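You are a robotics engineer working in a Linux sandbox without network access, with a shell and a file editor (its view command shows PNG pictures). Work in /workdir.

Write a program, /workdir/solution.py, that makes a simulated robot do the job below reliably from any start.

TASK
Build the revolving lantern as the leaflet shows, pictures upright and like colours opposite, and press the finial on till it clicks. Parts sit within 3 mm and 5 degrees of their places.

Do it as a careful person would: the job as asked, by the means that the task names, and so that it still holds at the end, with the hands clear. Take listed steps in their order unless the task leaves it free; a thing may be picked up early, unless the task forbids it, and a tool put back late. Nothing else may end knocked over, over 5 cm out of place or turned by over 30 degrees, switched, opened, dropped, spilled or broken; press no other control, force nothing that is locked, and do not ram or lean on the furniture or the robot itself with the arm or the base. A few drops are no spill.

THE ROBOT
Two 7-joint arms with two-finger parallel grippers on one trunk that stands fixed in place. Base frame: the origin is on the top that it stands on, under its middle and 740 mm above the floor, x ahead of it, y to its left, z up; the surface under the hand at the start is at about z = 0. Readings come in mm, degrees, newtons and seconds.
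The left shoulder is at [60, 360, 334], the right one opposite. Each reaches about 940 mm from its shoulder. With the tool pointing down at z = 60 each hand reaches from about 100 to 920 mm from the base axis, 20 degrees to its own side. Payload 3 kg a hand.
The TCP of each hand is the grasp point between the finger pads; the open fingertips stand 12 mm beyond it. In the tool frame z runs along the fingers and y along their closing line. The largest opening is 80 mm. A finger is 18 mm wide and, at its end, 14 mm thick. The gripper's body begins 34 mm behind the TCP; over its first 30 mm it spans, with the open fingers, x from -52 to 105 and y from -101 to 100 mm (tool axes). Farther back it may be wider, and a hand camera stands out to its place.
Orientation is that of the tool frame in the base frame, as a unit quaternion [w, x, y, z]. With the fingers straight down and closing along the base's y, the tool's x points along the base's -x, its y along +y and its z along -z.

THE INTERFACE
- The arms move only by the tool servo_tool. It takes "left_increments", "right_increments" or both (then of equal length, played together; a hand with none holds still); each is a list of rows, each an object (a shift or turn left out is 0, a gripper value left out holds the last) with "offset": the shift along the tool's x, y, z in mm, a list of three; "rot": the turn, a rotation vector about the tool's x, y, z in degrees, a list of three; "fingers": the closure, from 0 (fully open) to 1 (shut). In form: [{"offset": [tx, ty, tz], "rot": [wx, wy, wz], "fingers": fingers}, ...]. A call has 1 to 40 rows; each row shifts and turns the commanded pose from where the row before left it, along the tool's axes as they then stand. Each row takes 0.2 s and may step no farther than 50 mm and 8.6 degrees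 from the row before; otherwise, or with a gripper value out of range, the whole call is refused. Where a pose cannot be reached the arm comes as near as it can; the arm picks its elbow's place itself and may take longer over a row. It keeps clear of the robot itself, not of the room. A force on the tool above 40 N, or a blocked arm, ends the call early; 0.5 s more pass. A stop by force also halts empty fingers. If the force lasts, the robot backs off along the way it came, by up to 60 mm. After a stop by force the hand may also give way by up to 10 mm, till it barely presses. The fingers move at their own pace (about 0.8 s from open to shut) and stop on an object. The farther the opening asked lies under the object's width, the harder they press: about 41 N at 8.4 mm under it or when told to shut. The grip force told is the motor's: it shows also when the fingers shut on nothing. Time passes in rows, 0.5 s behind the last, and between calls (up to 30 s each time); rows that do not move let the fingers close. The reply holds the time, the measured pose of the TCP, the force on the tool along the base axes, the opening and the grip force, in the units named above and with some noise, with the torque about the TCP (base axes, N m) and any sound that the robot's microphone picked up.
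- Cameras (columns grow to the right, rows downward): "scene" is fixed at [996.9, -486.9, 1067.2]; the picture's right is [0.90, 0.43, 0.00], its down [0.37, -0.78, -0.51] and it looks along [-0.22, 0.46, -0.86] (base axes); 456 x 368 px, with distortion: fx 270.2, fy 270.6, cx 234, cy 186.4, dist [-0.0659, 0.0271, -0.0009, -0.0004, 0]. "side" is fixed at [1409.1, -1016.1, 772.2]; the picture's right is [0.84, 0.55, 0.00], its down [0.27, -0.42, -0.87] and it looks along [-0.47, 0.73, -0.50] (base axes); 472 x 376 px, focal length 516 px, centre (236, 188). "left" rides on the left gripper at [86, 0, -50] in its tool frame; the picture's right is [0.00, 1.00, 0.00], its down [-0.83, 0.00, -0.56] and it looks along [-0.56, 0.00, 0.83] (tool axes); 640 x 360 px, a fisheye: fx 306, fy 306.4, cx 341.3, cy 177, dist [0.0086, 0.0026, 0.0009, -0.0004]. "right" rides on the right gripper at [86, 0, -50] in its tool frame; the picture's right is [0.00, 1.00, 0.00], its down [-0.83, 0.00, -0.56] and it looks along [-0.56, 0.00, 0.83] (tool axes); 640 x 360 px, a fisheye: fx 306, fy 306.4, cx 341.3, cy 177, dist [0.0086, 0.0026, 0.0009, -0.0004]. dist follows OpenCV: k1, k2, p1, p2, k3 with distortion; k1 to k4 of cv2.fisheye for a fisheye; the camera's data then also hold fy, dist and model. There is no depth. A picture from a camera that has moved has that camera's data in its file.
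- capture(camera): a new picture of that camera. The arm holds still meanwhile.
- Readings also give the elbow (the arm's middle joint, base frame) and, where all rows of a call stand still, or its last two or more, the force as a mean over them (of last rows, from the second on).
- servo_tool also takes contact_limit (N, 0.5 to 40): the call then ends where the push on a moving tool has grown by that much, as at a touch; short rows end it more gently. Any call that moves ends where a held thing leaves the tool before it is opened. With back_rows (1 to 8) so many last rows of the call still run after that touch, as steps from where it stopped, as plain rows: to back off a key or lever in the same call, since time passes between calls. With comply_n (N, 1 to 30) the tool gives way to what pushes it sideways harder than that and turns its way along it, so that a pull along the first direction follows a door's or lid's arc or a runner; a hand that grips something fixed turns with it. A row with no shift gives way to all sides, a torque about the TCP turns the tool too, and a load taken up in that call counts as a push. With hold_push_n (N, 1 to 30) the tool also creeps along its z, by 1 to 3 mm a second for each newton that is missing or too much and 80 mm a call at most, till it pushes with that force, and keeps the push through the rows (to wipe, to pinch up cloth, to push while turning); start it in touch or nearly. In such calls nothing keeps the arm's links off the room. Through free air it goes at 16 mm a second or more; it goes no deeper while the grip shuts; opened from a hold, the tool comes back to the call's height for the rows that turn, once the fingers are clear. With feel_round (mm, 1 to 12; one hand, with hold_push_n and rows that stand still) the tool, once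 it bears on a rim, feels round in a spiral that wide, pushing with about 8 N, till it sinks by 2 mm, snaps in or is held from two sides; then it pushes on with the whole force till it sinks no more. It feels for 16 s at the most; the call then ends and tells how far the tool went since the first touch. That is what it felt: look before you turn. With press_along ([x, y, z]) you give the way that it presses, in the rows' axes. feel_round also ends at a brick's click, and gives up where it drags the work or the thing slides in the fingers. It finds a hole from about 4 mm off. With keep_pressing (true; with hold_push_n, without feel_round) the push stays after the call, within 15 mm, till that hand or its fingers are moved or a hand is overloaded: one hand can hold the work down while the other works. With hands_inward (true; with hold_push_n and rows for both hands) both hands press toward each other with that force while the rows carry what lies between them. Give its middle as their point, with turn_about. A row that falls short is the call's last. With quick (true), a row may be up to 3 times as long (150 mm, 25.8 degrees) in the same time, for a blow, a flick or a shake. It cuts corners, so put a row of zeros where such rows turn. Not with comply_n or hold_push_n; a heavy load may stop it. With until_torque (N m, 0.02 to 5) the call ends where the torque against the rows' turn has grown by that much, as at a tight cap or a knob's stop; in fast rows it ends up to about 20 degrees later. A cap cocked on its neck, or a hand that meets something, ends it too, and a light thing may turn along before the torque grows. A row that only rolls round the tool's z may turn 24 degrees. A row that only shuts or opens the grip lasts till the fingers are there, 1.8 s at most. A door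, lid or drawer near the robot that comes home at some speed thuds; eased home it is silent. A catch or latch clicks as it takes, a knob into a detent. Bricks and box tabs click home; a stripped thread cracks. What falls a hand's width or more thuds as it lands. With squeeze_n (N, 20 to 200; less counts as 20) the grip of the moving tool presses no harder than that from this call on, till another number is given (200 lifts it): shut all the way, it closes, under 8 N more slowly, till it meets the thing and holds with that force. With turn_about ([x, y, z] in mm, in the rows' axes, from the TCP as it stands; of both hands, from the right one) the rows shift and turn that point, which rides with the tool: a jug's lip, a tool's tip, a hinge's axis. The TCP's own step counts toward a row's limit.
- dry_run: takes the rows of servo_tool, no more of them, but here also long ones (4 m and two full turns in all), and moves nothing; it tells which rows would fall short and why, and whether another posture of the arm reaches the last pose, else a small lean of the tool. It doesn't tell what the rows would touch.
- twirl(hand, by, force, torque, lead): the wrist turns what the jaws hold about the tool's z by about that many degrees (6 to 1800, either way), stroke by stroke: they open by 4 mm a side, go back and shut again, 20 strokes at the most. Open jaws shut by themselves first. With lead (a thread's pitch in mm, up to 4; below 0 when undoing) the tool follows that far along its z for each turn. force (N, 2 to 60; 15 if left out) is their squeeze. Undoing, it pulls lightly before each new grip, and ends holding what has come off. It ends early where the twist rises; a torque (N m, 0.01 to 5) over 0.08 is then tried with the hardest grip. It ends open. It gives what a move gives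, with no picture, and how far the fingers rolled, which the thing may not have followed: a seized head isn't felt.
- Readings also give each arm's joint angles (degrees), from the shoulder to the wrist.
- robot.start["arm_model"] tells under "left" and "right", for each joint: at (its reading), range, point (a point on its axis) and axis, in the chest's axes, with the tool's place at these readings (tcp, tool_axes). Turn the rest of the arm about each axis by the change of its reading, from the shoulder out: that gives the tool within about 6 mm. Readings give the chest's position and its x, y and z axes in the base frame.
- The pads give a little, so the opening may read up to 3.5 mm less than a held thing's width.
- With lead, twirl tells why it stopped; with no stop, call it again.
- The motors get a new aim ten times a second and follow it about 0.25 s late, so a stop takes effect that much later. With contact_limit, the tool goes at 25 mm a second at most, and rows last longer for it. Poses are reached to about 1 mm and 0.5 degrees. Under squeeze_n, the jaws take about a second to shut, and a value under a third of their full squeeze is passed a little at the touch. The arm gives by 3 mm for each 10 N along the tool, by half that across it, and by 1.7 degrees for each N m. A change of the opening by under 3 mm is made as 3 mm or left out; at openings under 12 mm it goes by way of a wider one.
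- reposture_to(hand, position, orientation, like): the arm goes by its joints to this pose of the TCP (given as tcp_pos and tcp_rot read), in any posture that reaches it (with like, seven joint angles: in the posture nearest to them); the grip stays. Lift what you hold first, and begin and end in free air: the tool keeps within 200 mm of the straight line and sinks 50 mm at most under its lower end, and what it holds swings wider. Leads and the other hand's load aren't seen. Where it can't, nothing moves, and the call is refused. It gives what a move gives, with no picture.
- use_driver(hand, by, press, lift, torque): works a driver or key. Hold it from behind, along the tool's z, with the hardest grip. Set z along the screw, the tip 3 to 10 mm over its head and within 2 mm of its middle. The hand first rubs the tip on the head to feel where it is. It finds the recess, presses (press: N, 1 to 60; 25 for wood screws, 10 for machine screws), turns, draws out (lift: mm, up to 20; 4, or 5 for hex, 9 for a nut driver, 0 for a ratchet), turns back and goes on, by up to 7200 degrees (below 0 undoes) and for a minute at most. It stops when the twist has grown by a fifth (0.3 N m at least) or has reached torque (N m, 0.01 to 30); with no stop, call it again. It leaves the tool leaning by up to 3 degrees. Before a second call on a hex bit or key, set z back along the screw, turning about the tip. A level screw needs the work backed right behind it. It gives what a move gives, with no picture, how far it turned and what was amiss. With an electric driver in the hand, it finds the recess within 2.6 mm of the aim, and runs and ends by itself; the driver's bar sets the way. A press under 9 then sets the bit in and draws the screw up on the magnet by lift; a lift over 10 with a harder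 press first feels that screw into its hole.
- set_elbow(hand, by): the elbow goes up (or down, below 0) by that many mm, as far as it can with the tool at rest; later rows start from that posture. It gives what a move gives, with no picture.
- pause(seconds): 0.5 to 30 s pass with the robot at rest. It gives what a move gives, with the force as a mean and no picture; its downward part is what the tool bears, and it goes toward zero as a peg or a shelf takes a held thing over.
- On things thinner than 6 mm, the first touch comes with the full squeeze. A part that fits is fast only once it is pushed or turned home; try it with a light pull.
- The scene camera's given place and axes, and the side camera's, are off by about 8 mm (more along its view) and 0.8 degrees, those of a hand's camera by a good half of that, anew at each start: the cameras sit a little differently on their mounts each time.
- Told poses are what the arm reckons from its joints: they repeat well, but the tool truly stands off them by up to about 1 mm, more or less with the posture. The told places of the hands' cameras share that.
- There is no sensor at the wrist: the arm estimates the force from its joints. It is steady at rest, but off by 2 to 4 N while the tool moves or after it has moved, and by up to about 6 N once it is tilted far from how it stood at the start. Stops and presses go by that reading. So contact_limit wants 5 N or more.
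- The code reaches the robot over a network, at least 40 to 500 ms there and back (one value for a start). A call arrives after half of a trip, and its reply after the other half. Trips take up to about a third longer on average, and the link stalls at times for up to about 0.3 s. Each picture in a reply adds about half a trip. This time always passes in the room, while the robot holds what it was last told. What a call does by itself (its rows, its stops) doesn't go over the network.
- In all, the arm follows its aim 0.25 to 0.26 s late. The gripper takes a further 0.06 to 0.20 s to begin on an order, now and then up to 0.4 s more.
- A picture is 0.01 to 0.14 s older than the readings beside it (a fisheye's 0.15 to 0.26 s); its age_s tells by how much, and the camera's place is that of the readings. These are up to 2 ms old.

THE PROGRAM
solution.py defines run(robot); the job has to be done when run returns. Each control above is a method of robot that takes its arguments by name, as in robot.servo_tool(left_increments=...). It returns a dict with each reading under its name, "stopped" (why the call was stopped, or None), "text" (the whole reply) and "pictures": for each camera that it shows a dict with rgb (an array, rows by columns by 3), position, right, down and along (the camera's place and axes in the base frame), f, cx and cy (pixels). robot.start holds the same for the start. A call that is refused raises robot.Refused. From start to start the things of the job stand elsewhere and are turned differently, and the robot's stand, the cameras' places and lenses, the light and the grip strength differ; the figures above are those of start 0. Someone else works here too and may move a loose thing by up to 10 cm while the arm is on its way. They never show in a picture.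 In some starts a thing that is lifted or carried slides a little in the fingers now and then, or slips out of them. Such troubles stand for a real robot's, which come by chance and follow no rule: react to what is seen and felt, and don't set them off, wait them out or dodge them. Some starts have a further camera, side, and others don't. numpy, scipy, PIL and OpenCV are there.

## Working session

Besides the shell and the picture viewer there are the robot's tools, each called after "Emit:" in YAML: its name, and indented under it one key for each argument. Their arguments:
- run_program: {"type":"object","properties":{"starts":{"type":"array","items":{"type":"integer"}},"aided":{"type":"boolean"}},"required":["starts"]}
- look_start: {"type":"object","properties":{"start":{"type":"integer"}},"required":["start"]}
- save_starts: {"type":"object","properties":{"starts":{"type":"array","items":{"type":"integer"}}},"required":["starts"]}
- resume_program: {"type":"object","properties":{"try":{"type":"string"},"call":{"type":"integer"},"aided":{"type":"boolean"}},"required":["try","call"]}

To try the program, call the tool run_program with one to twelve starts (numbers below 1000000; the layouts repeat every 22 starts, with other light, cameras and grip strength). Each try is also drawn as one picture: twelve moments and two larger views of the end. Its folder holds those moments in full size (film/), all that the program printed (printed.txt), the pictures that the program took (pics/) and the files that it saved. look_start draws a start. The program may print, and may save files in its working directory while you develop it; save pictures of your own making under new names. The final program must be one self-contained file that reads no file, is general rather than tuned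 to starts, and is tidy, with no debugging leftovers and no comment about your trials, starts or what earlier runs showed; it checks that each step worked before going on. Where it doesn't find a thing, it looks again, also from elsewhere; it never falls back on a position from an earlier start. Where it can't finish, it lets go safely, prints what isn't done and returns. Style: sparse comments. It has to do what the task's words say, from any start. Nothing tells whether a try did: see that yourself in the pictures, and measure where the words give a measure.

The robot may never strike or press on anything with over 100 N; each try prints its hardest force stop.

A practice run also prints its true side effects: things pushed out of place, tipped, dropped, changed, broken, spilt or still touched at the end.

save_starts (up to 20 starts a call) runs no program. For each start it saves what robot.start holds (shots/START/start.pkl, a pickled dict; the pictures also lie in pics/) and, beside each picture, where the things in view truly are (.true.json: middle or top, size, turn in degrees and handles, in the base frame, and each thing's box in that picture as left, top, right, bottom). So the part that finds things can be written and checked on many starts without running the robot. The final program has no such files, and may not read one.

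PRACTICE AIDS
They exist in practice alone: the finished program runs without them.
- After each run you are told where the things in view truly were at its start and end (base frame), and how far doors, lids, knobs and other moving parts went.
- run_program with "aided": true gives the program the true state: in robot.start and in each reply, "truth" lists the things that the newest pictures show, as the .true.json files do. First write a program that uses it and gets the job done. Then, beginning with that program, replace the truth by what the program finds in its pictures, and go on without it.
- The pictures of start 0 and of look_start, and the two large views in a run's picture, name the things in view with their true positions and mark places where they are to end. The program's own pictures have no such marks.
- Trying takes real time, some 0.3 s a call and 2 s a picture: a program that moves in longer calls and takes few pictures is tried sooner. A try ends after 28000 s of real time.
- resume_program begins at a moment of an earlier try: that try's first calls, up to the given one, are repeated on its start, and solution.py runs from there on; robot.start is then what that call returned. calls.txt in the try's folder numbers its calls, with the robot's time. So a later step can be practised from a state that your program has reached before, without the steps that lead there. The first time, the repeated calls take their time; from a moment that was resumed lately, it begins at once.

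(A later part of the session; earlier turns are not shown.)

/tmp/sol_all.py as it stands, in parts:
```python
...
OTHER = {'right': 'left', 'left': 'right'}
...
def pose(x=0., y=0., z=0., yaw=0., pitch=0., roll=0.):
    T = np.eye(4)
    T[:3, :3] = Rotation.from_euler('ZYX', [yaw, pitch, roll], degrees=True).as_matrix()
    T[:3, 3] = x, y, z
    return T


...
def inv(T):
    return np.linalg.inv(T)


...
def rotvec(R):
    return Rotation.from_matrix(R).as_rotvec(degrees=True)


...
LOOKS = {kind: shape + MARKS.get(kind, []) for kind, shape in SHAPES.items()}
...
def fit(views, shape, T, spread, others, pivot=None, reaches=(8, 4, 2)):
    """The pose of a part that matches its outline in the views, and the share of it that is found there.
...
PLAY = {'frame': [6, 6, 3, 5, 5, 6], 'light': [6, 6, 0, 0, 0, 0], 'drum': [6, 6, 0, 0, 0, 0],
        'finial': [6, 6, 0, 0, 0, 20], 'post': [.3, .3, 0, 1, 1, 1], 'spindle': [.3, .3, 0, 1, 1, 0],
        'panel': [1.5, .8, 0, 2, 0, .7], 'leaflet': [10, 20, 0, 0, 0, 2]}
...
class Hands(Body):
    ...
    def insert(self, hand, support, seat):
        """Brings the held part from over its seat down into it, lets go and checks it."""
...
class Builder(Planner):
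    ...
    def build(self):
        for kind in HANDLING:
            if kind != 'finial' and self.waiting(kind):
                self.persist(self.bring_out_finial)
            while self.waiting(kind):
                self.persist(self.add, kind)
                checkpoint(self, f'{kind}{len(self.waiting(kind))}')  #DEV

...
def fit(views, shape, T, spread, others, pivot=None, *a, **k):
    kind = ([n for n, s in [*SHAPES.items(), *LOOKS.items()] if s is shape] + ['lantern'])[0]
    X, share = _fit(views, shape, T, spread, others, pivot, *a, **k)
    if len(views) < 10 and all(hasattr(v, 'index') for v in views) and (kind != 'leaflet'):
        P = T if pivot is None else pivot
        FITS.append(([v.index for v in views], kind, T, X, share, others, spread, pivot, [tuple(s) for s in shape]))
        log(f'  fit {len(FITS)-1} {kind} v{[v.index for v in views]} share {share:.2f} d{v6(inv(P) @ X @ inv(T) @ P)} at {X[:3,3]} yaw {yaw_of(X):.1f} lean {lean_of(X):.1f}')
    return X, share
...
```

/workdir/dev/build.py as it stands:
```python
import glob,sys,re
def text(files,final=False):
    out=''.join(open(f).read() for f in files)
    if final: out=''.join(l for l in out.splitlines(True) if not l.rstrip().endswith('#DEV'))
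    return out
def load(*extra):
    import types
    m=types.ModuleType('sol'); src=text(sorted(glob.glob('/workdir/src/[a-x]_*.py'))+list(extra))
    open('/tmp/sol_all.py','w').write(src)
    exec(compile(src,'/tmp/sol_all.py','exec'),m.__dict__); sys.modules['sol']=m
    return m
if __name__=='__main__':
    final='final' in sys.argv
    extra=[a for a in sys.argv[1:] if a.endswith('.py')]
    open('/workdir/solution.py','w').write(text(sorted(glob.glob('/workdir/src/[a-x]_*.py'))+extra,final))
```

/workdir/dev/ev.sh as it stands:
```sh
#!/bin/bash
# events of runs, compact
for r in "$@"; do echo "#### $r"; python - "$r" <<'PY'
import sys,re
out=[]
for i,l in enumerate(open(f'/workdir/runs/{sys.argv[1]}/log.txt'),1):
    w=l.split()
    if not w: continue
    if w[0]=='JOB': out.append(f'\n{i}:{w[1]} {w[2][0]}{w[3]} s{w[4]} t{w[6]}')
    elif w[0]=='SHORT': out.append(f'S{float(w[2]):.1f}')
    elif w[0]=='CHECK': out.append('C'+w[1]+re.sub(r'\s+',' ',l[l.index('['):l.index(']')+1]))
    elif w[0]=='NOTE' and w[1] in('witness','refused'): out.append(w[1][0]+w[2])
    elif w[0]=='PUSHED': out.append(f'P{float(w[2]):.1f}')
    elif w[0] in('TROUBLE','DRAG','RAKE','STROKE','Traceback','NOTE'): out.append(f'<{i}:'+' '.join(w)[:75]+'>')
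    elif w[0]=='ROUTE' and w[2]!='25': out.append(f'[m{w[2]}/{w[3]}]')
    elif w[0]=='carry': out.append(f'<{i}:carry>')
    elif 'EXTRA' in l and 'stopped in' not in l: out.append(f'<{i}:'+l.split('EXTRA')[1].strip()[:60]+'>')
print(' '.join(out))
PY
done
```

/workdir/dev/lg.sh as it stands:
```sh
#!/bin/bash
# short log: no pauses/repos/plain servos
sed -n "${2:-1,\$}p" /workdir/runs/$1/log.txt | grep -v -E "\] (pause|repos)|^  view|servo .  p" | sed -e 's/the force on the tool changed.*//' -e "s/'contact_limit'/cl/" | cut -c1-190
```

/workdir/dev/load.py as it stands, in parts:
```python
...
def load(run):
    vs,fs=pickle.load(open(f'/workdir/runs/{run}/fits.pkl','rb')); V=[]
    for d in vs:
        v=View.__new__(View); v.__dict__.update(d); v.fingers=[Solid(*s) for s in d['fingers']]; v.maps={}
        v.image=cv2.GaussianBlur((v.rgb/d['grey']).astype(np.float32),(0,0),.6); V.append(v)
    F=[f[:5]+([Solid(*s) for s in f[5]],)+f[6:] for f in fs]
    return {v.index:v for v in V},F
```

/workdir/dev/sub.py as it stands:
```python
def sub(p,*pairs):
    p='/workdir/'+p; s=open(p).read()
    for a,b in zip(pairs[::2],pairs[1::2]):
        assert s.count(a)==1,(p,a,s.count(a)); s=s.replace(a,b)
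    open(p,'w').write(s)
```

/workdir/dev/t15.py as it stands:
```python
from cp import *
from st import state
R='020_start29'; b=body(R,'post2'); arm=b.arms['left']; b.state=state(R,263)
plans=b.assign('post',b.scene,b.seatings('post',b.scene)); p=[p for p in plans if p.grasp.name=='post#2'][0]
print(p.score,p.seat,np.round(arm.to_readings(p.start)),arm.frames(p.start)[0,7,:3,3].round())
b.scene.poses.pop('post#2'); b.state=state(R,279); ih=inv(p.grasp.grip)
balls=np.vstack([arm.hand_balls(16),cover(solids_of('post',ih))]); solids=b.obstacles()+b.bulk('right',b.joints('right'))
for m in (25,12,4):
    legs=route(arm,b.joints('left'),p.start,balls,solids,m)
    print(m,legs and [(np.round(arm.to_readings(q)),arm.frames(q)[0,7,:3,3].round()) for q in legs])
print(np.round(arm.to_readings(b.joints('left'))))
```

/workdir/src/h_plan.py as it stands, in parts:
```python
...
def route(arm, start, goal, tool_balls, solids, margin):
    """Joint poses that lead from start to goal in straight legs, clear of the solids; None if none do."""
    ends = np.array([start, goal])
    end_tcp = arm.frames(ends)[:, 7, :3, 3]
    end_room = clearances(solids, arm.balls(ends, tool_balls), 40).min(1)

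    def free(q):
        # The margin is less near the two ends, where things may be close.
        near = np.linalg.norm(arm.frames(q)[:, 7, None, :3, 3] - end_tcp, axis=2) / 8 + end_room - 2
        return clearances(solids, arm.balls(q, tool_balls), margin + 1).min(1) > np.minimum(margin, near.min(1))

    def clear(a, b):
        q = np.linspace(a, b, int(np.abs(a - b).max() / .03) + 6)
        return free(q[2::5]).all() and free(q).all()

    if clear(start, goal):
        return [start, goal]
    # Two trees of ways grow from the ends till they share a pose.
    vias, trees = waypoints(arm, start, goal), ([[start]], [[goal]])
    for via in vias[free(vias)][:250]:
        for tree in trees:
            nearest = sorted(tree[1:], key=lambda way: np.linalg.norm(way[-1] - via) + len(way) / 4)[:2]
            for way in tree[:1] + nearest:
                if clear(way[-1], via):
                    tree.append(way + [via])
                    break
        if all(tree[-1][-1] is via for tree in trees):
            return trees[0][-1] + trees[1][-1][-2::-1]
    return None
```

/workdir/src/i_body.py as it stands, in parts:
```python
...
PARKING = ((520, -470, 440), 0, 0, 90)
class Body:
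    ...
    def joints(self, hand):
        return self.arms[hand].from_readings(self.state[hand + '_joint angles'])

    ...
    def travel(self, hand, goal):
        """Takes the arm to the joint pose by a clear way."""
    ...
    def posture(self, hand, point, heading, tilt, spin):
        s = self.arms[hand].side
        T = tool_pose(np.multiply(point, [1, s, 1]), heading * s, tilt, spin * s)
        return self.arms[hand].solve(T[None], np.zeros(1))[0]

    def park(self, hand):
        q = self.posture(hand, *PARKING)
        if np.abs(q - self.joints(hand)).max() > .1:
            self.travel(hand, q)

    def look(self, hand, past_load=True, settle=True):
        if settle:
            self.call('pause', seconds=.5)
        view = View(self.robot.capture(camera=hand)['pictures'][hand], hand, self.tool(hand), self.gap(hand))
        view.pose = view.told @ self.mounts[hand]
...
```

```bash
cd /workdir && python - <<'E'
import sys; sys.path.insert(0,'dev')
from sub import sub
sub('src/h_plan.py','''    if clear(start, goal):
        return [start, goal]
''','''    def shortened(way):
        if len(way) < 3:
            return way
        k = next(k for k in range(len(way) - 1, 0, -1) if k == 1 or clear(way[0], way[k]))
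        return way[:1] + shortened(way[k:])

    if clear(start, goal):
        return [start, goal]
''','return trees[0][-1] + trees[1][-1][-2::-1]','return shortened(trees[0][-1] + trees[1][-1][-2::-1])')
sub('src/i_body.py','''    def park(self, hand):
        q = self.posture(hand, *PARKING)
        if np.abs(q - self.joints(hand)).max() > .1:
            self.travel(hand, q)
''','''    def park(self, hand):
        q = self.posture(hand, *PARKING)
        if np.abs(q - self.joints(hand)).max() > .1:
            try:
                self.travel(hand, q)
            except NoWay:
                self.travel(OTHER[hand], self.posture(OTHER[hand], *PARKING))
                self.travel(hand, q)
''')
E
cd dev && python t15.py | cut -c1-700; time ./mk.sh $(seq 0 21) | cut -c1-520
```

```text
0.2591041987612376 0 [  28.   61.    0.   48.   20.  100. -145.] [630. -34. 161.]
25 [(array([ 60.,  69., -64.,  66.,  25.,  87., 109.]), array([722., 161., 180.])), (array([ 56.,  68., -66.,  57.,  23.,  93., 106.]), array([740., 159., 240.])), (array([ 40.,  59., -32.,  39.,  24.,  99., -15.]), array([720.,  26., 270.])), (array([  25.,   53.,   -2.,   44.,   26.,  111., -144.]), array([636., -11., 296.])), (array([  30.,   57.,   -7.,   50.,   13.,   94., -160.]), array([687.,  17., 185.])), (array([  28.,   61.,    0.,   48.,   20.,  100., -145.]), array([630., -34., 161.]))]
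12 [(array([ 60.,  69., -64.,  66.,  25.,  87., 109.]), array([722., 161., 180.])), (array([ 56.,  68., -66.,  57.,  23.,  93., 106.]), array([740., 159., 240.])), (array([ 43.,  66., -32.,  55.,  24.,  92., -14.]), array([682.,  67.,  93.])), (array([  28.,   61.,    0.,   48.,   20.,  100., -145.]), array([630., -34., 161.]))]
4 [(array([ 60.,  69., -64.,  66.,  25.,  87., 109.]), array([722., 161., 180.])), (array([ 57.,  67., -66.,  61.,  24.,  92., 107.]), array([734., 170., 232.])), (array([  28.,   61.,    0.,   48.,   20.,  100., -145.]), array([630., -34., 161.]))]
[ 60.  69. -64.  66.  25.  87. 109.]
0 ok (14, 'ROUTE left 25 4') 36s <RAKE finial 0.07> <STROKE 0.21 [-38.64 -10.35 0. ]> w.4 <carry> lil30:.56 w.37 spl-10:.79 w.71 drl0:.96 w.8 pol0:.82 [m25/4] [m12/4] w.26 pol10:.89 [m25/4] [m25/4] w.41 pol0:.95 [m25/5] w.63 pol-5:.95 w.55 <DRAG panel stand panel#1 left [39. 7. 0.] 0.042 0.003 0.95> <DRAG base post#3 left [39. 9. 0.] 0.269 0.066 0.62> pal-5:.61 w.46 pal0:.72 [m25/4] w.43 pal0:.9 w.52 pal0:.89 w.48 frr0:.94 w.31 ror0:.96 [m25/4] w.3 fir65:.69 w.27
1 ok (12, 'ROUTE left 25 1') 44s lir10:.89 w.56 spr30:.79 w.75 drl20:.88 w.99 <DRAG post stand post#1 left [18. -0. -0.] 0.376 0.003 0.75> pol20:.82 w.47 pol35:.63 w.66 pol0:.9 [m25/5] w.66 pol-5:.96 w.47 <DRAG base post#1 left [-34. 22. 0.] 0.247 0.007 0.64> pal30:.58 w.41 pal-5:.82 w.44 pal-10:.88 w.73 pal5:.9 w.56 frr20:.81 w.29 ror10:.95 w.38 <carry> <carry> [m25/4] [m25/4] fir65:.8 w.37
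2 ok (4, 'ROUTE left 25 2') 33s lir-30:.57 w.2 spr30:.77 w.62 drl30:.49 w.97 <DRAG post stand post#1 left [ 38. -13. -0.] 0.243 0.0 0.19> pol5:.84 [m25/4] w.37 pol5:.9 [m25/4] w.65 por35:.65 w.38 pol-20:.75 w.51 pal20:.79 [m25/4] w.42 pal15:.86 [m25/4] w.73 pal0:.86 [m25/4] w.45 pal-5:.9 w.22 frr0:.94 w.44 ror0:.98 w.44 <carry> fir65:.79 w.4
3 ok (9, 'ROUTE left 25 1') 46s lir10:.89 w.46 spl-10:.84 w.64 drl-10:.61 w.62 <DRAG post stand post#1 left [36. 2. 0.] 0.623 0.005 0.87> pol5:.96 [m25/4] w.33 pol5:.95 [m25/4] w.49 pol0:.95 w.28 pol0:.96 w.54 <DRAG panel stand panel#2 left [-32. 0. -0.] 0.266 0.006 0.97> pal0:.54 [m25/4] w.33 pal-10:.65 [m25/4] w.77 pal0:.92 w.29 pal0:.89 w.26 frr0:.93 w.35 ror-10:.86 w.38 <carry> <carry> <carry> fir65:.7 [m25/4] w.14
4 ok (15, 'ROUTE left 25 2') 59s lir20:.71 w.46 spr30:.83 w.73 drl40:.74 w.93 pol10:.9 [m25/7] w.53 pol5:.86 [m25/4] [m25/4] w.47 pol5:.76 [m25/4] w.3 pol-5:.88 w.72 <DRAG panel stand panel#1 left [32. 4. 0.] 0.085 0.007 0.95> <DRAG base post#3 right [18. -3. 0.] 0.311 0.116 0.62> <DRAG base post#3 right [18. -1. 0.] 0.327 0.069 0.64> pal10:.75 w.5 <DRAG base post#1 left [-35. -19. -0.] 0.37 0.096 0.63> pal20:.66 [m25/4] w.43 pal0:.88 [m25/4] w.47 pal5:.9 w.29 frr10:.92 w.41 ror0:.97 w.4 <carry> <carry> fir65:.67 w
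5 ok (14, 'ROUTE left 25 2') 30s <carry> lil-20:.52 w.66 spr30:.83 w.67 drl-10:.67 w.73 pol-5:.91 w.54 por30:.8 w.37 pol-5:.88 w.66 pol5:.92 w.29 pal30:.67 w.44 pal20:.74 w.75 pal0:.91 w.46 pal0:.91 w.24 frr0:.95 w.24 ror0:.96 w.26 fir70:.7 w.26
6 ok (9, 'ROUTE left 25 3') 33s lil-40:.21 w.57 spl-20:.76 w.73 drl0:.89 w.86 <DRAG post stand post#1 left [18. 0. 0.] 0.583 0.0 0.6> pol-5:.9 w.39 pol-5:.93 [m25/4] [m25/4] w.56 pol-5:.93 w.48 pol0:.93 [m25/4] w.55 pal5:.63 w.63 pal-5:.64 w.27 pal0:.91 w.41 pal0:.89 w.47 frr0:.94 w.32 ror0:.96 [m25/4] w.45 <carry> <carry> fil65:.79 w.44
7 ok (11, 'ROUTE left 25 4') 67s <RAKE light 0.04> <STROKE 0.12 [-42.43 42.43 0. ]> [m25/4] w.16 lil-20:.39 [m25/4] w.62 spr30:.84 w.62 drr40:.56 w.85 <DRAG post stand post#0 right [36. -1. 0.] 0.096 0.0 0.17> pol-10:.83 [m25/5] w.37 por35:.6 w.75 por50:.41 [m25/4] w.56 pol5:.83 [m25/4] w.48 <DRAG panel stand panel#2 left [-16. 1. 0.] 0.36 0.008 0.96> pal-5:.55 w.43 pal15:.81 [m25/5] w.4 pal0:.92 w.43 pal0:.92 w.49 frr0:.94 w.28 ror0:.93 w.27 <carry> <carry> fir65:.77 w.33
8 ok (11, 'ROUTE left 25 3') 66s <carry> <carry> lil0:.94 w.67 spl-20:.77 w.41 drl20:.89 w.92 <DRAG post stand post#0 left [ 15. -37. 0.] 0.002 0.0 0.31> <DRAG post stand post#1 left [17. 19. -0.] 0.004 0.001 0.82> pol5:.95 w.53 pol10:.85 w.32 pol10:.69 [m25/4] w.48 pol5:.8 [m25/4] w.52 <DRAG panel stand panel#2 left [-40. -2. 0.] 0.059 0.005 0.98> pal0:.58 w.52 pal10:.76 w.64 pal0:.93 w.59 pal5:.89 w.27 frr0:.93 w.44 ror-10:.9 w.37 fil65:.8 w.44
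9 ok (15, 'ROUTE left 25 1') 61s <RAKE finial 0.15> <STROKE 0.29 [-38.64 -10.35 0. ]> w.49 <carry> <RAKE light 0.13> <STROKE 0.18 [-57.5 99.59 0. ]> [m25/4] w.51 lil30:.69 w.57 spr30:.83 w.65 drl40:.65 w.93 <DRAG post stand post#1 left [ 38. -12. 0.] 0.404 0.002 0.76> pol5:.89 [m25/4] w.43 pol5:.94 w.43 pol15:.86 w.6 pol0:.97 w.63 <DRAG panel stand panel#1 left [40. 3. 0.] 0.221 0.007 0.96> pal0:.51 w.42 pal20:.72 w.38 pal-5:.92 w.74 pal5:.9 w.5 frr0:.89 w.23 ror0:.97 w.33 <carry> <carry> [m25/5] [m25/5] fir65:.85 
10 ok (5, 'ROUTE right 25 2') 54s lil0:.62 w.35 spr30:.84 w.85 drl10:.92 w.89 <DRAG post stand post#0 left [36. -4. 0.] 0.597 0.0 0.17> [m25/4] <DRAG post stand post#0 left [ 2. -18. -0.] 0.216 0.089 0.91> pol5:.88 w.66 pol0:.97 w.36 pol0:.85 [m25/4] w.62 pol-10:.87 w.47 <DRAG panel stand panel#2 left [-16. -3. -0.] 0.347 0.008 0.9> pal-10:.52 w.5 pal-5:.81 w.36 pal0:.9 [m25/4] w.33 pal0:.92 w.7 frr0:.94 w.35 ror0:.98 w.39 <carry> <carry> fir65:.86 w.33
11 ok (13, 'ROUTE left 25 4') 40s <RAKE light 0.21> <STROKE 0.28 -6.47 -24.15 0. ]> w.41 lil-30:.39 [m25/4] w.6 spl-10:.84 w.62 drl-20:.73 w.87 pol-10:.89 w.66 pol0:.93 w.48 pol5:.92 [m25/4] w.44 pol5:.97 w.4 <DRAG panel stand panel#1 left [24. -0. -0.] 0.368 0.008 0.96> pal-5:.67 w.38 pal10:.8 w.49 pal20:.89 w.34 pal0:.93 w.64 frr0:.96 w.39 ror0:.94 w.38 <carry> <carry> [m4/3] [m25/4] fir65:.86 w.35
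12 ok (13, 'ROUTE left 25 3') 41s lil-10:.73 [m25/4] w.68 spr30:.81 w.67 drl20:.85 w.94 <DRAG post stand post#1 left [18. 2. -0.] 0.664 0.005 0.85> pol5:.95 [m25/4] w.53 pol5:.95 w.55 pol0:.95 [m25/4] w.41 pol0:.96 w.45 <DRAG panel stand panel#1 left [23. -6. -0.] 0.517 0.008 0.96> pal-10:.85 w.64 pal15:.86 w.39 pal0:.92 w.26 pal0:.92 w.34 frr0:.94 w.31 ror0:.97 w.34 <carry> fil65:.59 [m25/4] w.21 [m25/4]
13 ok (4, 'ROUTE left 25 2') 55s lil-10:.15 w.65 spr30:.84 w.67 drl30:.77 w.96 <DRAG post stand post#0 right [ 37. -16. -0.] 0.437 0.0 0.23> <DRAG post stand post#1 left [12. 22. -0.] 0.061 0.005 0.84> pol0:.95 w.46 pol5:.82 w.63 pol0:.75 [m25/4] w.38 pol5:.86 [m25/4] [m25/4] w.62 <DRAG panel stand panel#1 left [ 30. -11. 0.] 0.475 0.008 0.9> pal-10:.82 [m25/4] w.75 pal10:.91 w.56 pal0:.91 w.24 pal0:.91 w.28 frr0:.94 w.36 ror10:.9 w.35 fir70:.66 w.38
14 FAILED the panel is out of reach (12, 'ROUTE left 25 2') 77s <carry> <RAKE light 0.04> <STROKE 0.08 [-57.5 -99.59 0. ]> w.23 lil-30:.35 [m25/4] [m25/4] w.63 spr30:.83 w.75 drl20:.61 w.75 <DRAG post stand post#1 left [ 20. -35. 0.] 0.289 0.002 0.69> pol5:.86 [m25/4] w.63 pol5:.89 [m25/4] w.5 pol-15:.77 w.42 por25:.79 w.28 pal15:.53 w.69 pal0:.9 w.64 pal5:.91 w.26 <TROUBLE the panel is out of reach> <TROUBLE the panel is out of reach> <TROUBLE the panel is out of reach> <TROUBLE the panel is out of reach> <TROUBLE
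15 ok (11, 'ROUTE left 25 3') 45s lil-20:.16 w.44 spr30:.84 w.72 drl30:.77 w.99 <DRAG post stand post#1 left [36. 1. 0.] 0.532 0.004 0.8> pol5:.94 [m12/3] w.56 pol0:.96 w.44 por35:.77 w.59 pol5:.94 w.43 pal-10:.49 [m25/4] w.46 pal25:.67 [m25/4] w.51 pal10:.81 w.25 pal0:.96 w.44 frr0:.91 w.25 ror10:.93 w.32 <carry> <carry> fir65:.79 w.28
16 ok (10, 'ROUTE left 25 4') 38s lil-10:.56 [m25/4] w.72 spl-10:.81 w.79 drl40:.71 w1.09 <DRAG post stand post#1 left [35. 7. -0.] 0.415 0.0 0.59> [m25/4] pol-10:.82 w.29 pol0:.9 [m25/4] w.56 pol0:.93 [m25/4] [m25/4] w.56 pol5:.97 w.62 <DRAG panel stand panel#1 left [24. 4. -0.] 0.329 0.008 0.97> pal5:.63 w.48 pal5:.7 w.43 pal5:.89 w.43 pal0:.92 w.64 frr0:.95 w.31 ror0:.98 w.42 fir70:.59 w.43
17 ok (10, 'ROUTE left 25 3') 39s <carry> <carry> lil-30:.26 [m25/4] w.44 spl-10:.83 w.64 drl-20:.67 w.79 pol5:.95 w.55 pol0:.95 w.43 pol0:.96 [m25/4] w.42 pol0:.97 w.59 <DRAG panel stand panel#1 left [32. -2. 0.] 0.373 0.008 0.97> pal-10:.66 w.74 pal15:.85 w.43 pal0:.92 w.29 pal0:.89 w.32 frr0:.95 w.22 ror0:.97 w.27 <carry> <carry> [m25/4] fir65:.81 w.21
18 ok (7, 'ROUTE left 25 3') 36s <RAKE light 0.22> <STROKE 0.31 [-24.15 6.47 0. ]> w.52 lil-20:.51 [m25/4] w.57 spl-10:.86 w.66 drl40:.52 w.93 <DRAG post stand post#1 left [18. 4. 0.] 0.557 0.006 0.89> pol0:.9 [m25/4] w.49 pol10:.86 w.54 pol-5:.91 [m25/4] w.41 pol0:.97 w.31 <DRAG panel stand panel#1 left [15. -5. -0.] 0.555 0.08 0.97> pal-10:.74 w.35 pal0:.9 w.33 pal0:.91 w.35 pal5:.95 w.73 frr0:.95 w.38 ror0:.93 w.41 <carry> fil65:.77 w.32
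19 ok (6, 'ROUTE right 25 1') 43s <RAKE finial 0.02> <STROKE 0.04 [-42.43 -42.43 0. ]> [m25/4] w.08 <carry> <RAKE light 0.04> <STROKE 0.07 [-12.5 -21.65 0. ]> [m25/4] w.08 lil-40:.11 w.56 spl-10:.79 w.52 drl10:.94 w.59 <DRAG post stand post#1 left [18. -0. 0.] 0.476 0.0 0.75> pol10:.84 w.28 pol20:.72 [m25/5] w.57 pol0:.91 w.6 pol-5:.96 w.43 <DRAG panel stand panel#1 left [16. -2. 0.] 0.222 0.008 0.96> pal30:.38 w.44 pal20:.6 w.71 pal0:.91 w.52 pal0:.92 w.2 frr30:.7 w.38 rol10:.91 [m25/4] w.37 fir65:.41 w.34
20 ok (13, 'ROUTE left 25 1') 48s <RAKE light 0.09> <STROKE 0.15 [-42.43 42.43 0. ]> w.45 lir-30:.36 w.42 spr30:.78 w.6 drl30:.6 w.85 pol10:.86 w.31 pol5:.95 w.6 pol0:.93 w.49 pol-20:.7 w.6 <DRAG panel stand panel#1 left [31. 6. 0.] 0.24 0.007 0.96> pal-5:.66 [m25/4] w.69 pal10:.69 w.62 pal30:.74 w.27 pal0:.93 w.26 frr0:.95 w.3 ror10:.95 w.4 <carry> [m25/4] [m25/4] <carry> <carry> [m25/4] [m25/4] fir65:.83 w.37
21 ok (12, 'ROUTE left 25 4') 32s <RAKE finial 0.00> lil-30:.4 w.3 <RAKE finial 0.09> <STROKE 0.12 [-42.5 73.61 0. ]> w.41 <carry> spr30:.79 w.65 [m25/4] <RAKE drum 0.23> <STROKE 0.38 [-6.47 24.15 0. ]> w.43 drl20:.61 w.9 <DRAG post stand post#1 left [18. -2. -0.] 0.491 0.0 0.67> [m25/4] pol20:.79 w.65 pol0:.92 w.36 pol-5:.92 [m25/4] w.59 pol-5:.95 w.48 <DRAG panel stand panel#1 left [24. -2. 0.] 0.393 0.008 0.96> pal20:.66 w.42 pal15:.82 w.66 pal0:.91 [m25/4] w.31 pal0:.91 w.2 frr0:.94 w.44 ror-10:.86 [m25/4] w.44
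real	8m40.845s
user	16m46.191s
sys	0m5.496s
```

```bash
cd /workdir && dev/ev.sh 020_start34 | tail -8 | cut -c1-900; cat dev/fv.py dev/load.py | head -80
```

```text
127:spindle r0 s0.81 t30 w0.71 S1.3 C0.76[0.25 0.68 0.09] 
214:drum l0 s0.87 t20 w0.91 S1.9 C0.71[0.77 0.07 0.9 ] <298:DRAG post stand post#1 left [18. 2. 0.] 0.679 0.005 0.85> 
323:post#2 l2 s0.92 t5 w0.5 S0.3 C0.89[-0.06 0.45 -0.01] 
407:post#3 l3 s0.9 t5 w0.55 S0.0 C0.84[0.07 0.22 0.05] 
494:post#1 l1 s0.95 t0 w0.41 S0.9 C0.8[ 0.19 -0.14 0.02] 
581:post#0 l0 s0.96 t0 w0.46 <616:NOTE slid [ 0.1 0.1 -16.1]> S0.0 C0.82[0.54 0.35 0.09] <667:DRAG panel stand panel#1 left [23. -6. -0.] 0.48 0.008 0.96> 
696:panel#3 l3 s0.79 t25 w0.44 S-0.6 C0.88[-0.32 0.47 -0.15] 
783:panel#0 l0 s0.82 t-10 <797:TROUBLE the panel could not be reached>
import build,sys
build.load()
from load import *
from meas import sheet
def draw(v,kind,T,others,scale=3,pad=30,reach=3,full=False,raw=False):
    im=cv2.resize(v.rgb[:,:,::-1],None,fx=scale,fy=scale,interpolation=cv2.INTER_CUBIC)
    P,px,n,pa=visible_outline(v,placed(T,LOOKS[kind] if isinstance(kind,str) else [Solid(*s) for s in kind]),others)
    if len(P) and not raw:
        off,sure=trace(v,px,n,pa,reach)
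        for p,o,s in zip(px,off,sure):
            c=(0,255,0) if s>.4 and abs(o)<1 else (0,255,255) if s>.4 else (255,0,255)
            cv2.circle(im,tuple(np.rint(((p+.5)*scale-.5)*4).astype(int)),4,c,-1,cv2.LINE_AA,2)
    if not full:
        if not len(P): px=v.project(T[:3,3])[None]
        a=np.maximum(px.min(0)-pad,0)*scale; b=(px.max(0)+pad)*scale
        im=im[int(a[1]):int(b[1]),int(a[0]):int(b[0])]
    return np.ascontiguousarray(im[::-1,::-1])
if __name__=='__main__':
    V,F=load(sys.argv[1]); ims=[]; scale=3
    for a in sys.argv[2:]:
        if a[0]=='x': scale=float(a[1:]); continue
        if a[0]=='v': im=np.ascontiguousarray(cv2.resize(V[int(a[1:])].rgb[::-1,::-1,::-1],None,fx=scale,fy=scale,interpolation=cv2.INTER_CUBIC))
        else:
            f=F[int(a.rstrip('r'))]; im=draw(V[f[0][-1]],f[1] if f[1] in SHAPES else f[8],f[3],f[5],scale,raw=a[-1]=='r')
        cv2.putText(im,a,(3,14),0,.5,(255,0,0),2); ims.append(im)
    sheet(ims,W=1600)
import pickle,numpy as np,cv2
from sol import *
def load(run):
    vs,fs=pickle.load(open(f'/workdir/runs/{run}/fits.pkl','rb')); V=[]
    for d in vs:
        v=View.__new__(View); v.__dict__.update(d); v.fingers=[Solid(*s) for s in d['fingers']]; v.maps={}
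        v.image=cv2.GaussianBlur((v.rgb/d['grey']).astype(np.float32),(0,0),.6); V.append(v)
    F=[f[:5]+([Solid(*s) for s in f[5]],)+f[6:] for f in fs]
    return {v.index:v for v in V},F
```

```bash
cd /workdir && dev/lg.sh 020_start34 '667,830' | grep -v -E "fit [0-9]+ (lantern)" | awk 'NR<22 || NR>62' | cut -c1-170 | head -70; tail -12 runs/020_start34/printed.txt | cut -c1-400
```

```text
DRAG panel stand panel#1 left [23. -6. -0.] 0.48 0.008 0.96
  fit 340 panel stand v[77] share 0.78 d[-0.74  0.95 -0.    0.   -0.    0.13] at [771.87 428.47  -0.  ] yaw 76.7 lean 0.0
  fit 341 panel stand v[77] share 0.59 d[-1.71  3.86 -0.    0.   -0.    6.62] at [768.76 428.64  -0.  ] yaw 77.2 lean 0.0
  fit 342 panel stand v[77] share 0.78 d[-0.65  1.04 -0.    0.   -0.   -5.83] at [771.85 428.46  -0.  ] yaw 76.7 lean 0.0
  fit 343 panel v[77] share 0.21 d[-0.34  0.06  0.    2.74 -0.    0.04] at [789.73 423.89   8.  ] yaw 76.7 lean 0.7
  fit 344 panel v[77] share 0.23 d[-0.38 -0.58  0.    0.13 -0.   -0.37] at [790.35 423.7    8.  ] yaw 76.3 lean 0.1
  fit 345 panel v[77] share 0.89 d[-0.32 -0.33  0.    0.39 -0.   -0.15] at [790.11 423.82   7.99] yaw 76.5 lean 2.4
  [287 448.3] servo l {cl: 8} p[793.8 422.7 107.2] F[ 0.4 -1.   0.1] M[-0.02 -0.32 -0.12] g15.5  
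  [289 451.8] servo l {cl: 10} p[817.  417.6 107.7] F[-0.5 -0.7  3.6] M[-0.04 -0.1  -0.04] g4.1  
  fit 346 panel stand v[78] share 0.74 d[ 0.53  0.83 -0.    0.   -0.   -0.43] at [794.36 424.01   0.3 ] yaw 76.5 lean 0.0
  fit 347 panel stand v[78] share 0.69 d[ 0.25  0.15 -0.    0.   -0.    5.14] at [794.99 423.59   0.3 ] yaw 76.0 lean 0.0
  fit 348 panel stand v[78] share 0.74 d[ 0.59  0.85 -0.    0.   -0.   -6.37] at [794.28 424.     0.3 ] yaw 76.5 lean 0.0
  fit 349 panel v[78] share 0.27 d[-0.48 -0.32  0.    3.93 -0.   -0.19] at [812.47 419.15   8.31] yaw 76.3 lean 1.9
  fit 350 panel v[78] share 0.69 d[ 0.79 -0.27 -0.    2.63  0.   -0.09] at [812.71 420.38   8.3 ] yaw 76.4 lean 2.6
  fit 351 panel v[78] share 0.86 d[-0.3  -0.36 -0.    0.59 -0.   -0.21] at [812.55 419.31   8.29] yaw 76.3 lean 2.6
PLANS [('panel#0', 'l', 2, 0.86), ('panel#1', 'l', 1, 0.96), ('panel#2', 'l', 0, 0.96), ('panel#3', 'l', 3, 0.79)]
JOB panel#3 left 3 0.79 tilt 25
  fit 352 panel stand v[79] share 0.83 d[ 0.93 -0.28 -0.    0.    0.   -0.07] at [794.76 424.83   0.3 ] yaw 76.5 lean 0.0
  fit 353 panel stand v[79] share 0.83 d[ 0.85 -0.21 -0.    0.   -0.    5.84] at [794.76 424.73   0.3 ] yaw 76.4 lean 0.0
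  fit 354 panel stand v[79] share 0.83 d[ 0.99 -0.34 -0.    0.    0.   -5.96] at [794.74 424.93   0.3 ] yaw 76.6 lean 0.0
  fit 355 panel v[79] share 0.00 d[-0.  0. -0.  0.  0. -0.] at [740.81 437.83   8.3 ] yaw 76.5 lean 2.0
PLANS [('panel#0', 'l', 0, 0.82), ('panel#1', 'l', 1, 0.96), ('panel#2', 'l', 2, 0.94)]
JOB panel#0 left 0 0.82 tilt -10
  fit 402 panel stand v[88] share 0.61 d[-1.5   3.9  -0.    0.   -0.    0.48] at [790.62 424.29   0.3 ] yaw 76.9 lean 0.0
  fit 403 panel stand v[88] share 0.61 d[-1.88  3.72 -0.    0.   -0.    6.45] at [790.63 424.3    0.3 ] yaw 76.9 lean 0.0
  fit 404 panel stand v[88] share 0.61 d[-1.09  4.06 -0.    0.   -0.   -5.48] at [790.6  424.29   0.3 ] yaw 77.0 lean 0.0
  fit 405 panel v[88] share 0.00 d[-0.  0.  0.  0.  0. -0.] at [844.69 411.74   8.3 ] yaw 76.9 lean 2.0
  fit 406 panel v[88] share 0.00 d[ 0.  0. -0.  0.  0. -0.] at [844.69 411.74   8.3 ] yaw 76.9 lean 0.0
  fit 407 panel v[88] share 0.07 d[ 0.18 -0.12  0.    1.5   0.   -0.07] at [844.84 411.89   8.3 ] yaw 76.9 lean 3.5
  [331 518.5] servo l {cl: 8} p[845.8 411.8 130.8] F[ 0.4 -0.2  3.3] M[-0.17 -0.28 -0.14] g15.0 stopped in row 5 (left hand): 
TROUBLE the panel could not be reached
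  fit 408 panel v[89, 90, 91] share 0.19 d[-1.42  0.29 -0.   -1.44 -0.   -0.07] at [620.73  35.12  17.69] yaw 6.6 lean 1.4
  fit 409 panel v[89, 90, 91] share 0.02 d[ 0.    0.    0.   -0.03 -0.    0.  ] at [575.69 -23.8   17.69] yaw 96.7 lean 0.0
  fit 410 panel v[89, 90, 91] share 0.00 d[ 0.11 -0.02 -0.    0.2   0.   -0.01] at [634.38 -70.27  17.69] yaw -173.3 lean 0.2
  fit 411 panel v[89, 90, 91] share 0.08 d[ 2.69 -0.35  0.    2.84  0.   -0.21] at [845.64 414.28   8.3 ] yaw 76.7 lean 2.8
  fit 412 panel v[89, 90, 91, 92] share 0.19 d[-1.42  0.29 -0.   -1.44 -0.   -0.07] at [620.73  35.12  17.69] yaw 6.6 lean 1.4
  fit 413 panel v[89, 90, 91, 92] share 0.02 d[ 0.    0.    0.   -0.03 -0.    0.  ] at [575.69 -23.8   17.69] yaw 96.7 lean 0.0
  fit 414 panel v[89, 90, 91, 92] share 0.00 d[ 0.11 -0.02 -0.    0.2   0.   -0.01] at [634.38 -70.27  17.69] yaw -173.3 lean 0.2
  fit 415 panel v[89, 90, 91, 92] share 0.06 d[ 2.48 -0.29 -0.    1.56  0.   -0.19] at [845.53 414.09   8.3 ] yaw 76.7 lean 1.6
  fit 416 panel v[89, 90, 91, 92, 93] share 0.13 d[-1.29  0.3  -0.   -1.64 -0.   -0.08] at [620.85  35.14  17.69] yaw 6.6 lean 1.6
  fit 417 panel v[89, 90, 91, 92, 93] share 0.01 d[ 0.    0.    0.   -0.03 -0.    0.  ] at [575.69 -23.8   17.69] yaw 96.7 lean 0.0
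  fit 418 panel v[89, 90, 91, 92, 93] share 0.01 d[ 0.12 -0.01  0.    0.13  0.   -0.01] at [634.38 -70.28  17.69] yaw -173.3 lean 0.1
  fit 419 panel v[89, 90, 91, 92, 93] share 0.08 d[ 0.32 -0.58  0.    5.    0.   -0.17] at [845.33 411.92   8.3 ] yaw 76.8 lean 5.0
  fit 420 panel v[89, 90, 91, 92, 93, 94] share 0.13 d[-1.29  0.3  -0.   -1.64 -0.   -0.08] at [620.85  35.14  17.69] yaw 6.6 lean 1.6
  fit 421 panel v[89, 90, 91, 92, 93, 94] share 0.01 d[ 0.    0.    0.   -0.03 -0.    0.  ] at [575.69 -23.8   17.69] yaw 96.7 lean 0.0
Not finished, since the panel is nowhere to be seen. Not built in: panel, frame, roof, finial.
```

```bash
cd /workdir/dev && python fv.py 020_start34 x2.2 402 352 346 407 >/dev/null; python -c "
from PIL import Image; print(Image.open('/workdir/view/v.png').size)"; ls /workdir/runs/020_start34/
```

```text
(1571, 1055)
calls.txt
cp_drum0.pkl
cp_light0.pkl
cp_panel3.pkl
cp_post0.pkl
cp_post1.pkl
cp_post2.pkl
cp_post3.pkl
cp_spindle0.pkl
cp_survey.pkl
film
film.png
fits.pkl
log.txt
pics
printed.txt
solution.py
text.txt
```

View /workdir/view/v.png

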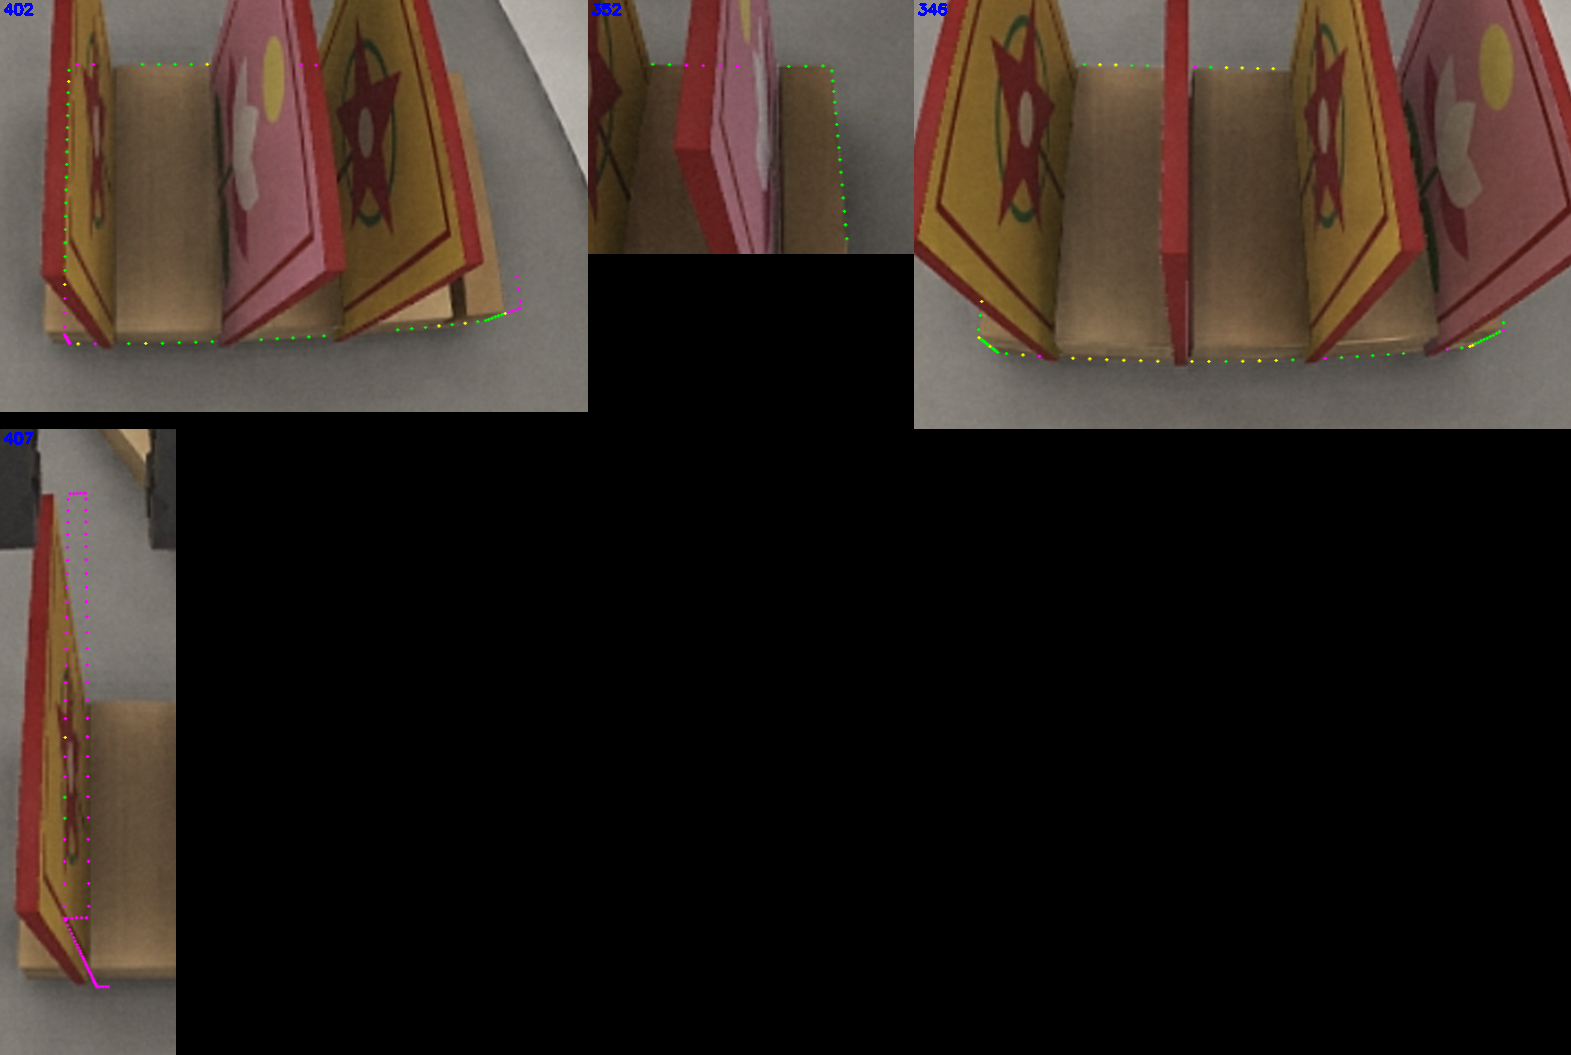

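```bash
cd /workdir/dev && cat > t16.py <<'E'
import build,sys,glob,os
build.load()
from load import *
import time
rows={}
for run in sys.argv[1:]:
    if not os.path.exists(f'/workdir/runs/{run}/fits.pkl'): continue
    V,F=load(run)
    for i,f in enumerate(F):
        if f[1] in('post','spindle','panel') and len(f[0])==1 and list(f[6])==PLAY[f[1]] and F[i-1][1] in('post stand','panel stand','lantern','base'):
            v=V[f[0][0]]; k=f[1]
            if k!='panel': rows.setdefault(k,[]).append(round(f[4],2)); continue
            T=F[i+1][2]; old=max(F[i+j][4] for j in range(3))
            t=time.time(); res=[(fit([v],LOOKS[k],T@pose(y=y,roll=r),PLAY[k],f[5],None,(7,4,2)),y,r) for y in (0,-4,4) for r in (0,-2,2,-4,4)]
            (X,s),y,r=max(res,key=lambda a:a[0][1]-.01*abs(a[1])); d=inv(T)@X
            rows.setdefault(k,[]).append(f'{old:.2f}>{s:.2f}({d[1,3]:.0f},{rotvec(d[:3,:3])[0]:.0f})')
for k,r in rows.items(): print(k,*(sorted(r)))
E
python t16.py $(cd ../runs; ls -d 019* 020*)
```

```text
spindle 0.0 0.0 0.0 0.0 0.0 0.02 0.03 0.1 0.44 0.5 0.54 0.71 0.74 0.75 0.75 0.81 0.83 0.87
post 0.0 0.0 0.0 0.0 0.0 0.0 0.0 0.0 0.0 0.0 0.0 0.0 0.0 0.0 0.39 0.45 0.48 0.49 0.53 0.55 0.55 0.56 0.72 0.74 0.75 0.83 0.83 0.83 0.85 0.86 0.86 0.87 0.87 0.87 0.88 0.88 0.88 0.89 0.89 0.9 0.91 0.91 0.92 0.92 0.93 0.93 0.94 0.94 0.95 0.96 0.97 0.98 1.0 1.0 1.0
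panel 0.07>0.75(-5,5) 0.25>0.84(0,5) 0.26>0.91(1,5) 0.28>0.85(1,5) 0.28>0.86(1,5) 0.34>0.85(1,5) 0.74>0.75(1,1) 0.78>0.78(-1,3) 0.79>0.79(-1,0) 0.79>0.86(-3,-4) 0.79>0.90(3,6) 0.79>0.93(3,6) 0.80>0.80(0,-0) 0.82>0.82(-0,0) 0.82>0.82(-1,0) 0.82>0.84(1,5) 0.82>0.92(-3,-5) 0.83>0.83(-1,-2) 0.83>0.84(0,2) 0.83>0.84(1,2) 0.84>0.84(-0,-2) 0.85>0.85(-1,-0) 0.85>0.85(2,5) 0.86>0.86(-1,2) 0.86>0.86(0,-2) 0.86>0.86(1,5) 0.86>0.89(-0,3) 0.87>0.87(-0,2) 0.87>0.87(-0,2) 0.87>0.87(0,2) 0.87>0.87(1,3) 0.87>0.89(-1,2) 0.88>0.88(1,5) 0.89>0.89(-0,2) 0.89>0.89(2,4) 0.90>0.90(-0,0) 0.90>0.90(0,5) 0.90>0.90(1,2) 0.90>0.90(1,2) 0.90>0.90(1,3) 0.91>0.91(-1,1) 0.91>0.91(-2,-3) 0.91>0.91(1,4) 0.92>0.92(-1,-2) 0.92>0.92(1,-0) 0.93>0.92(0,-0)
```

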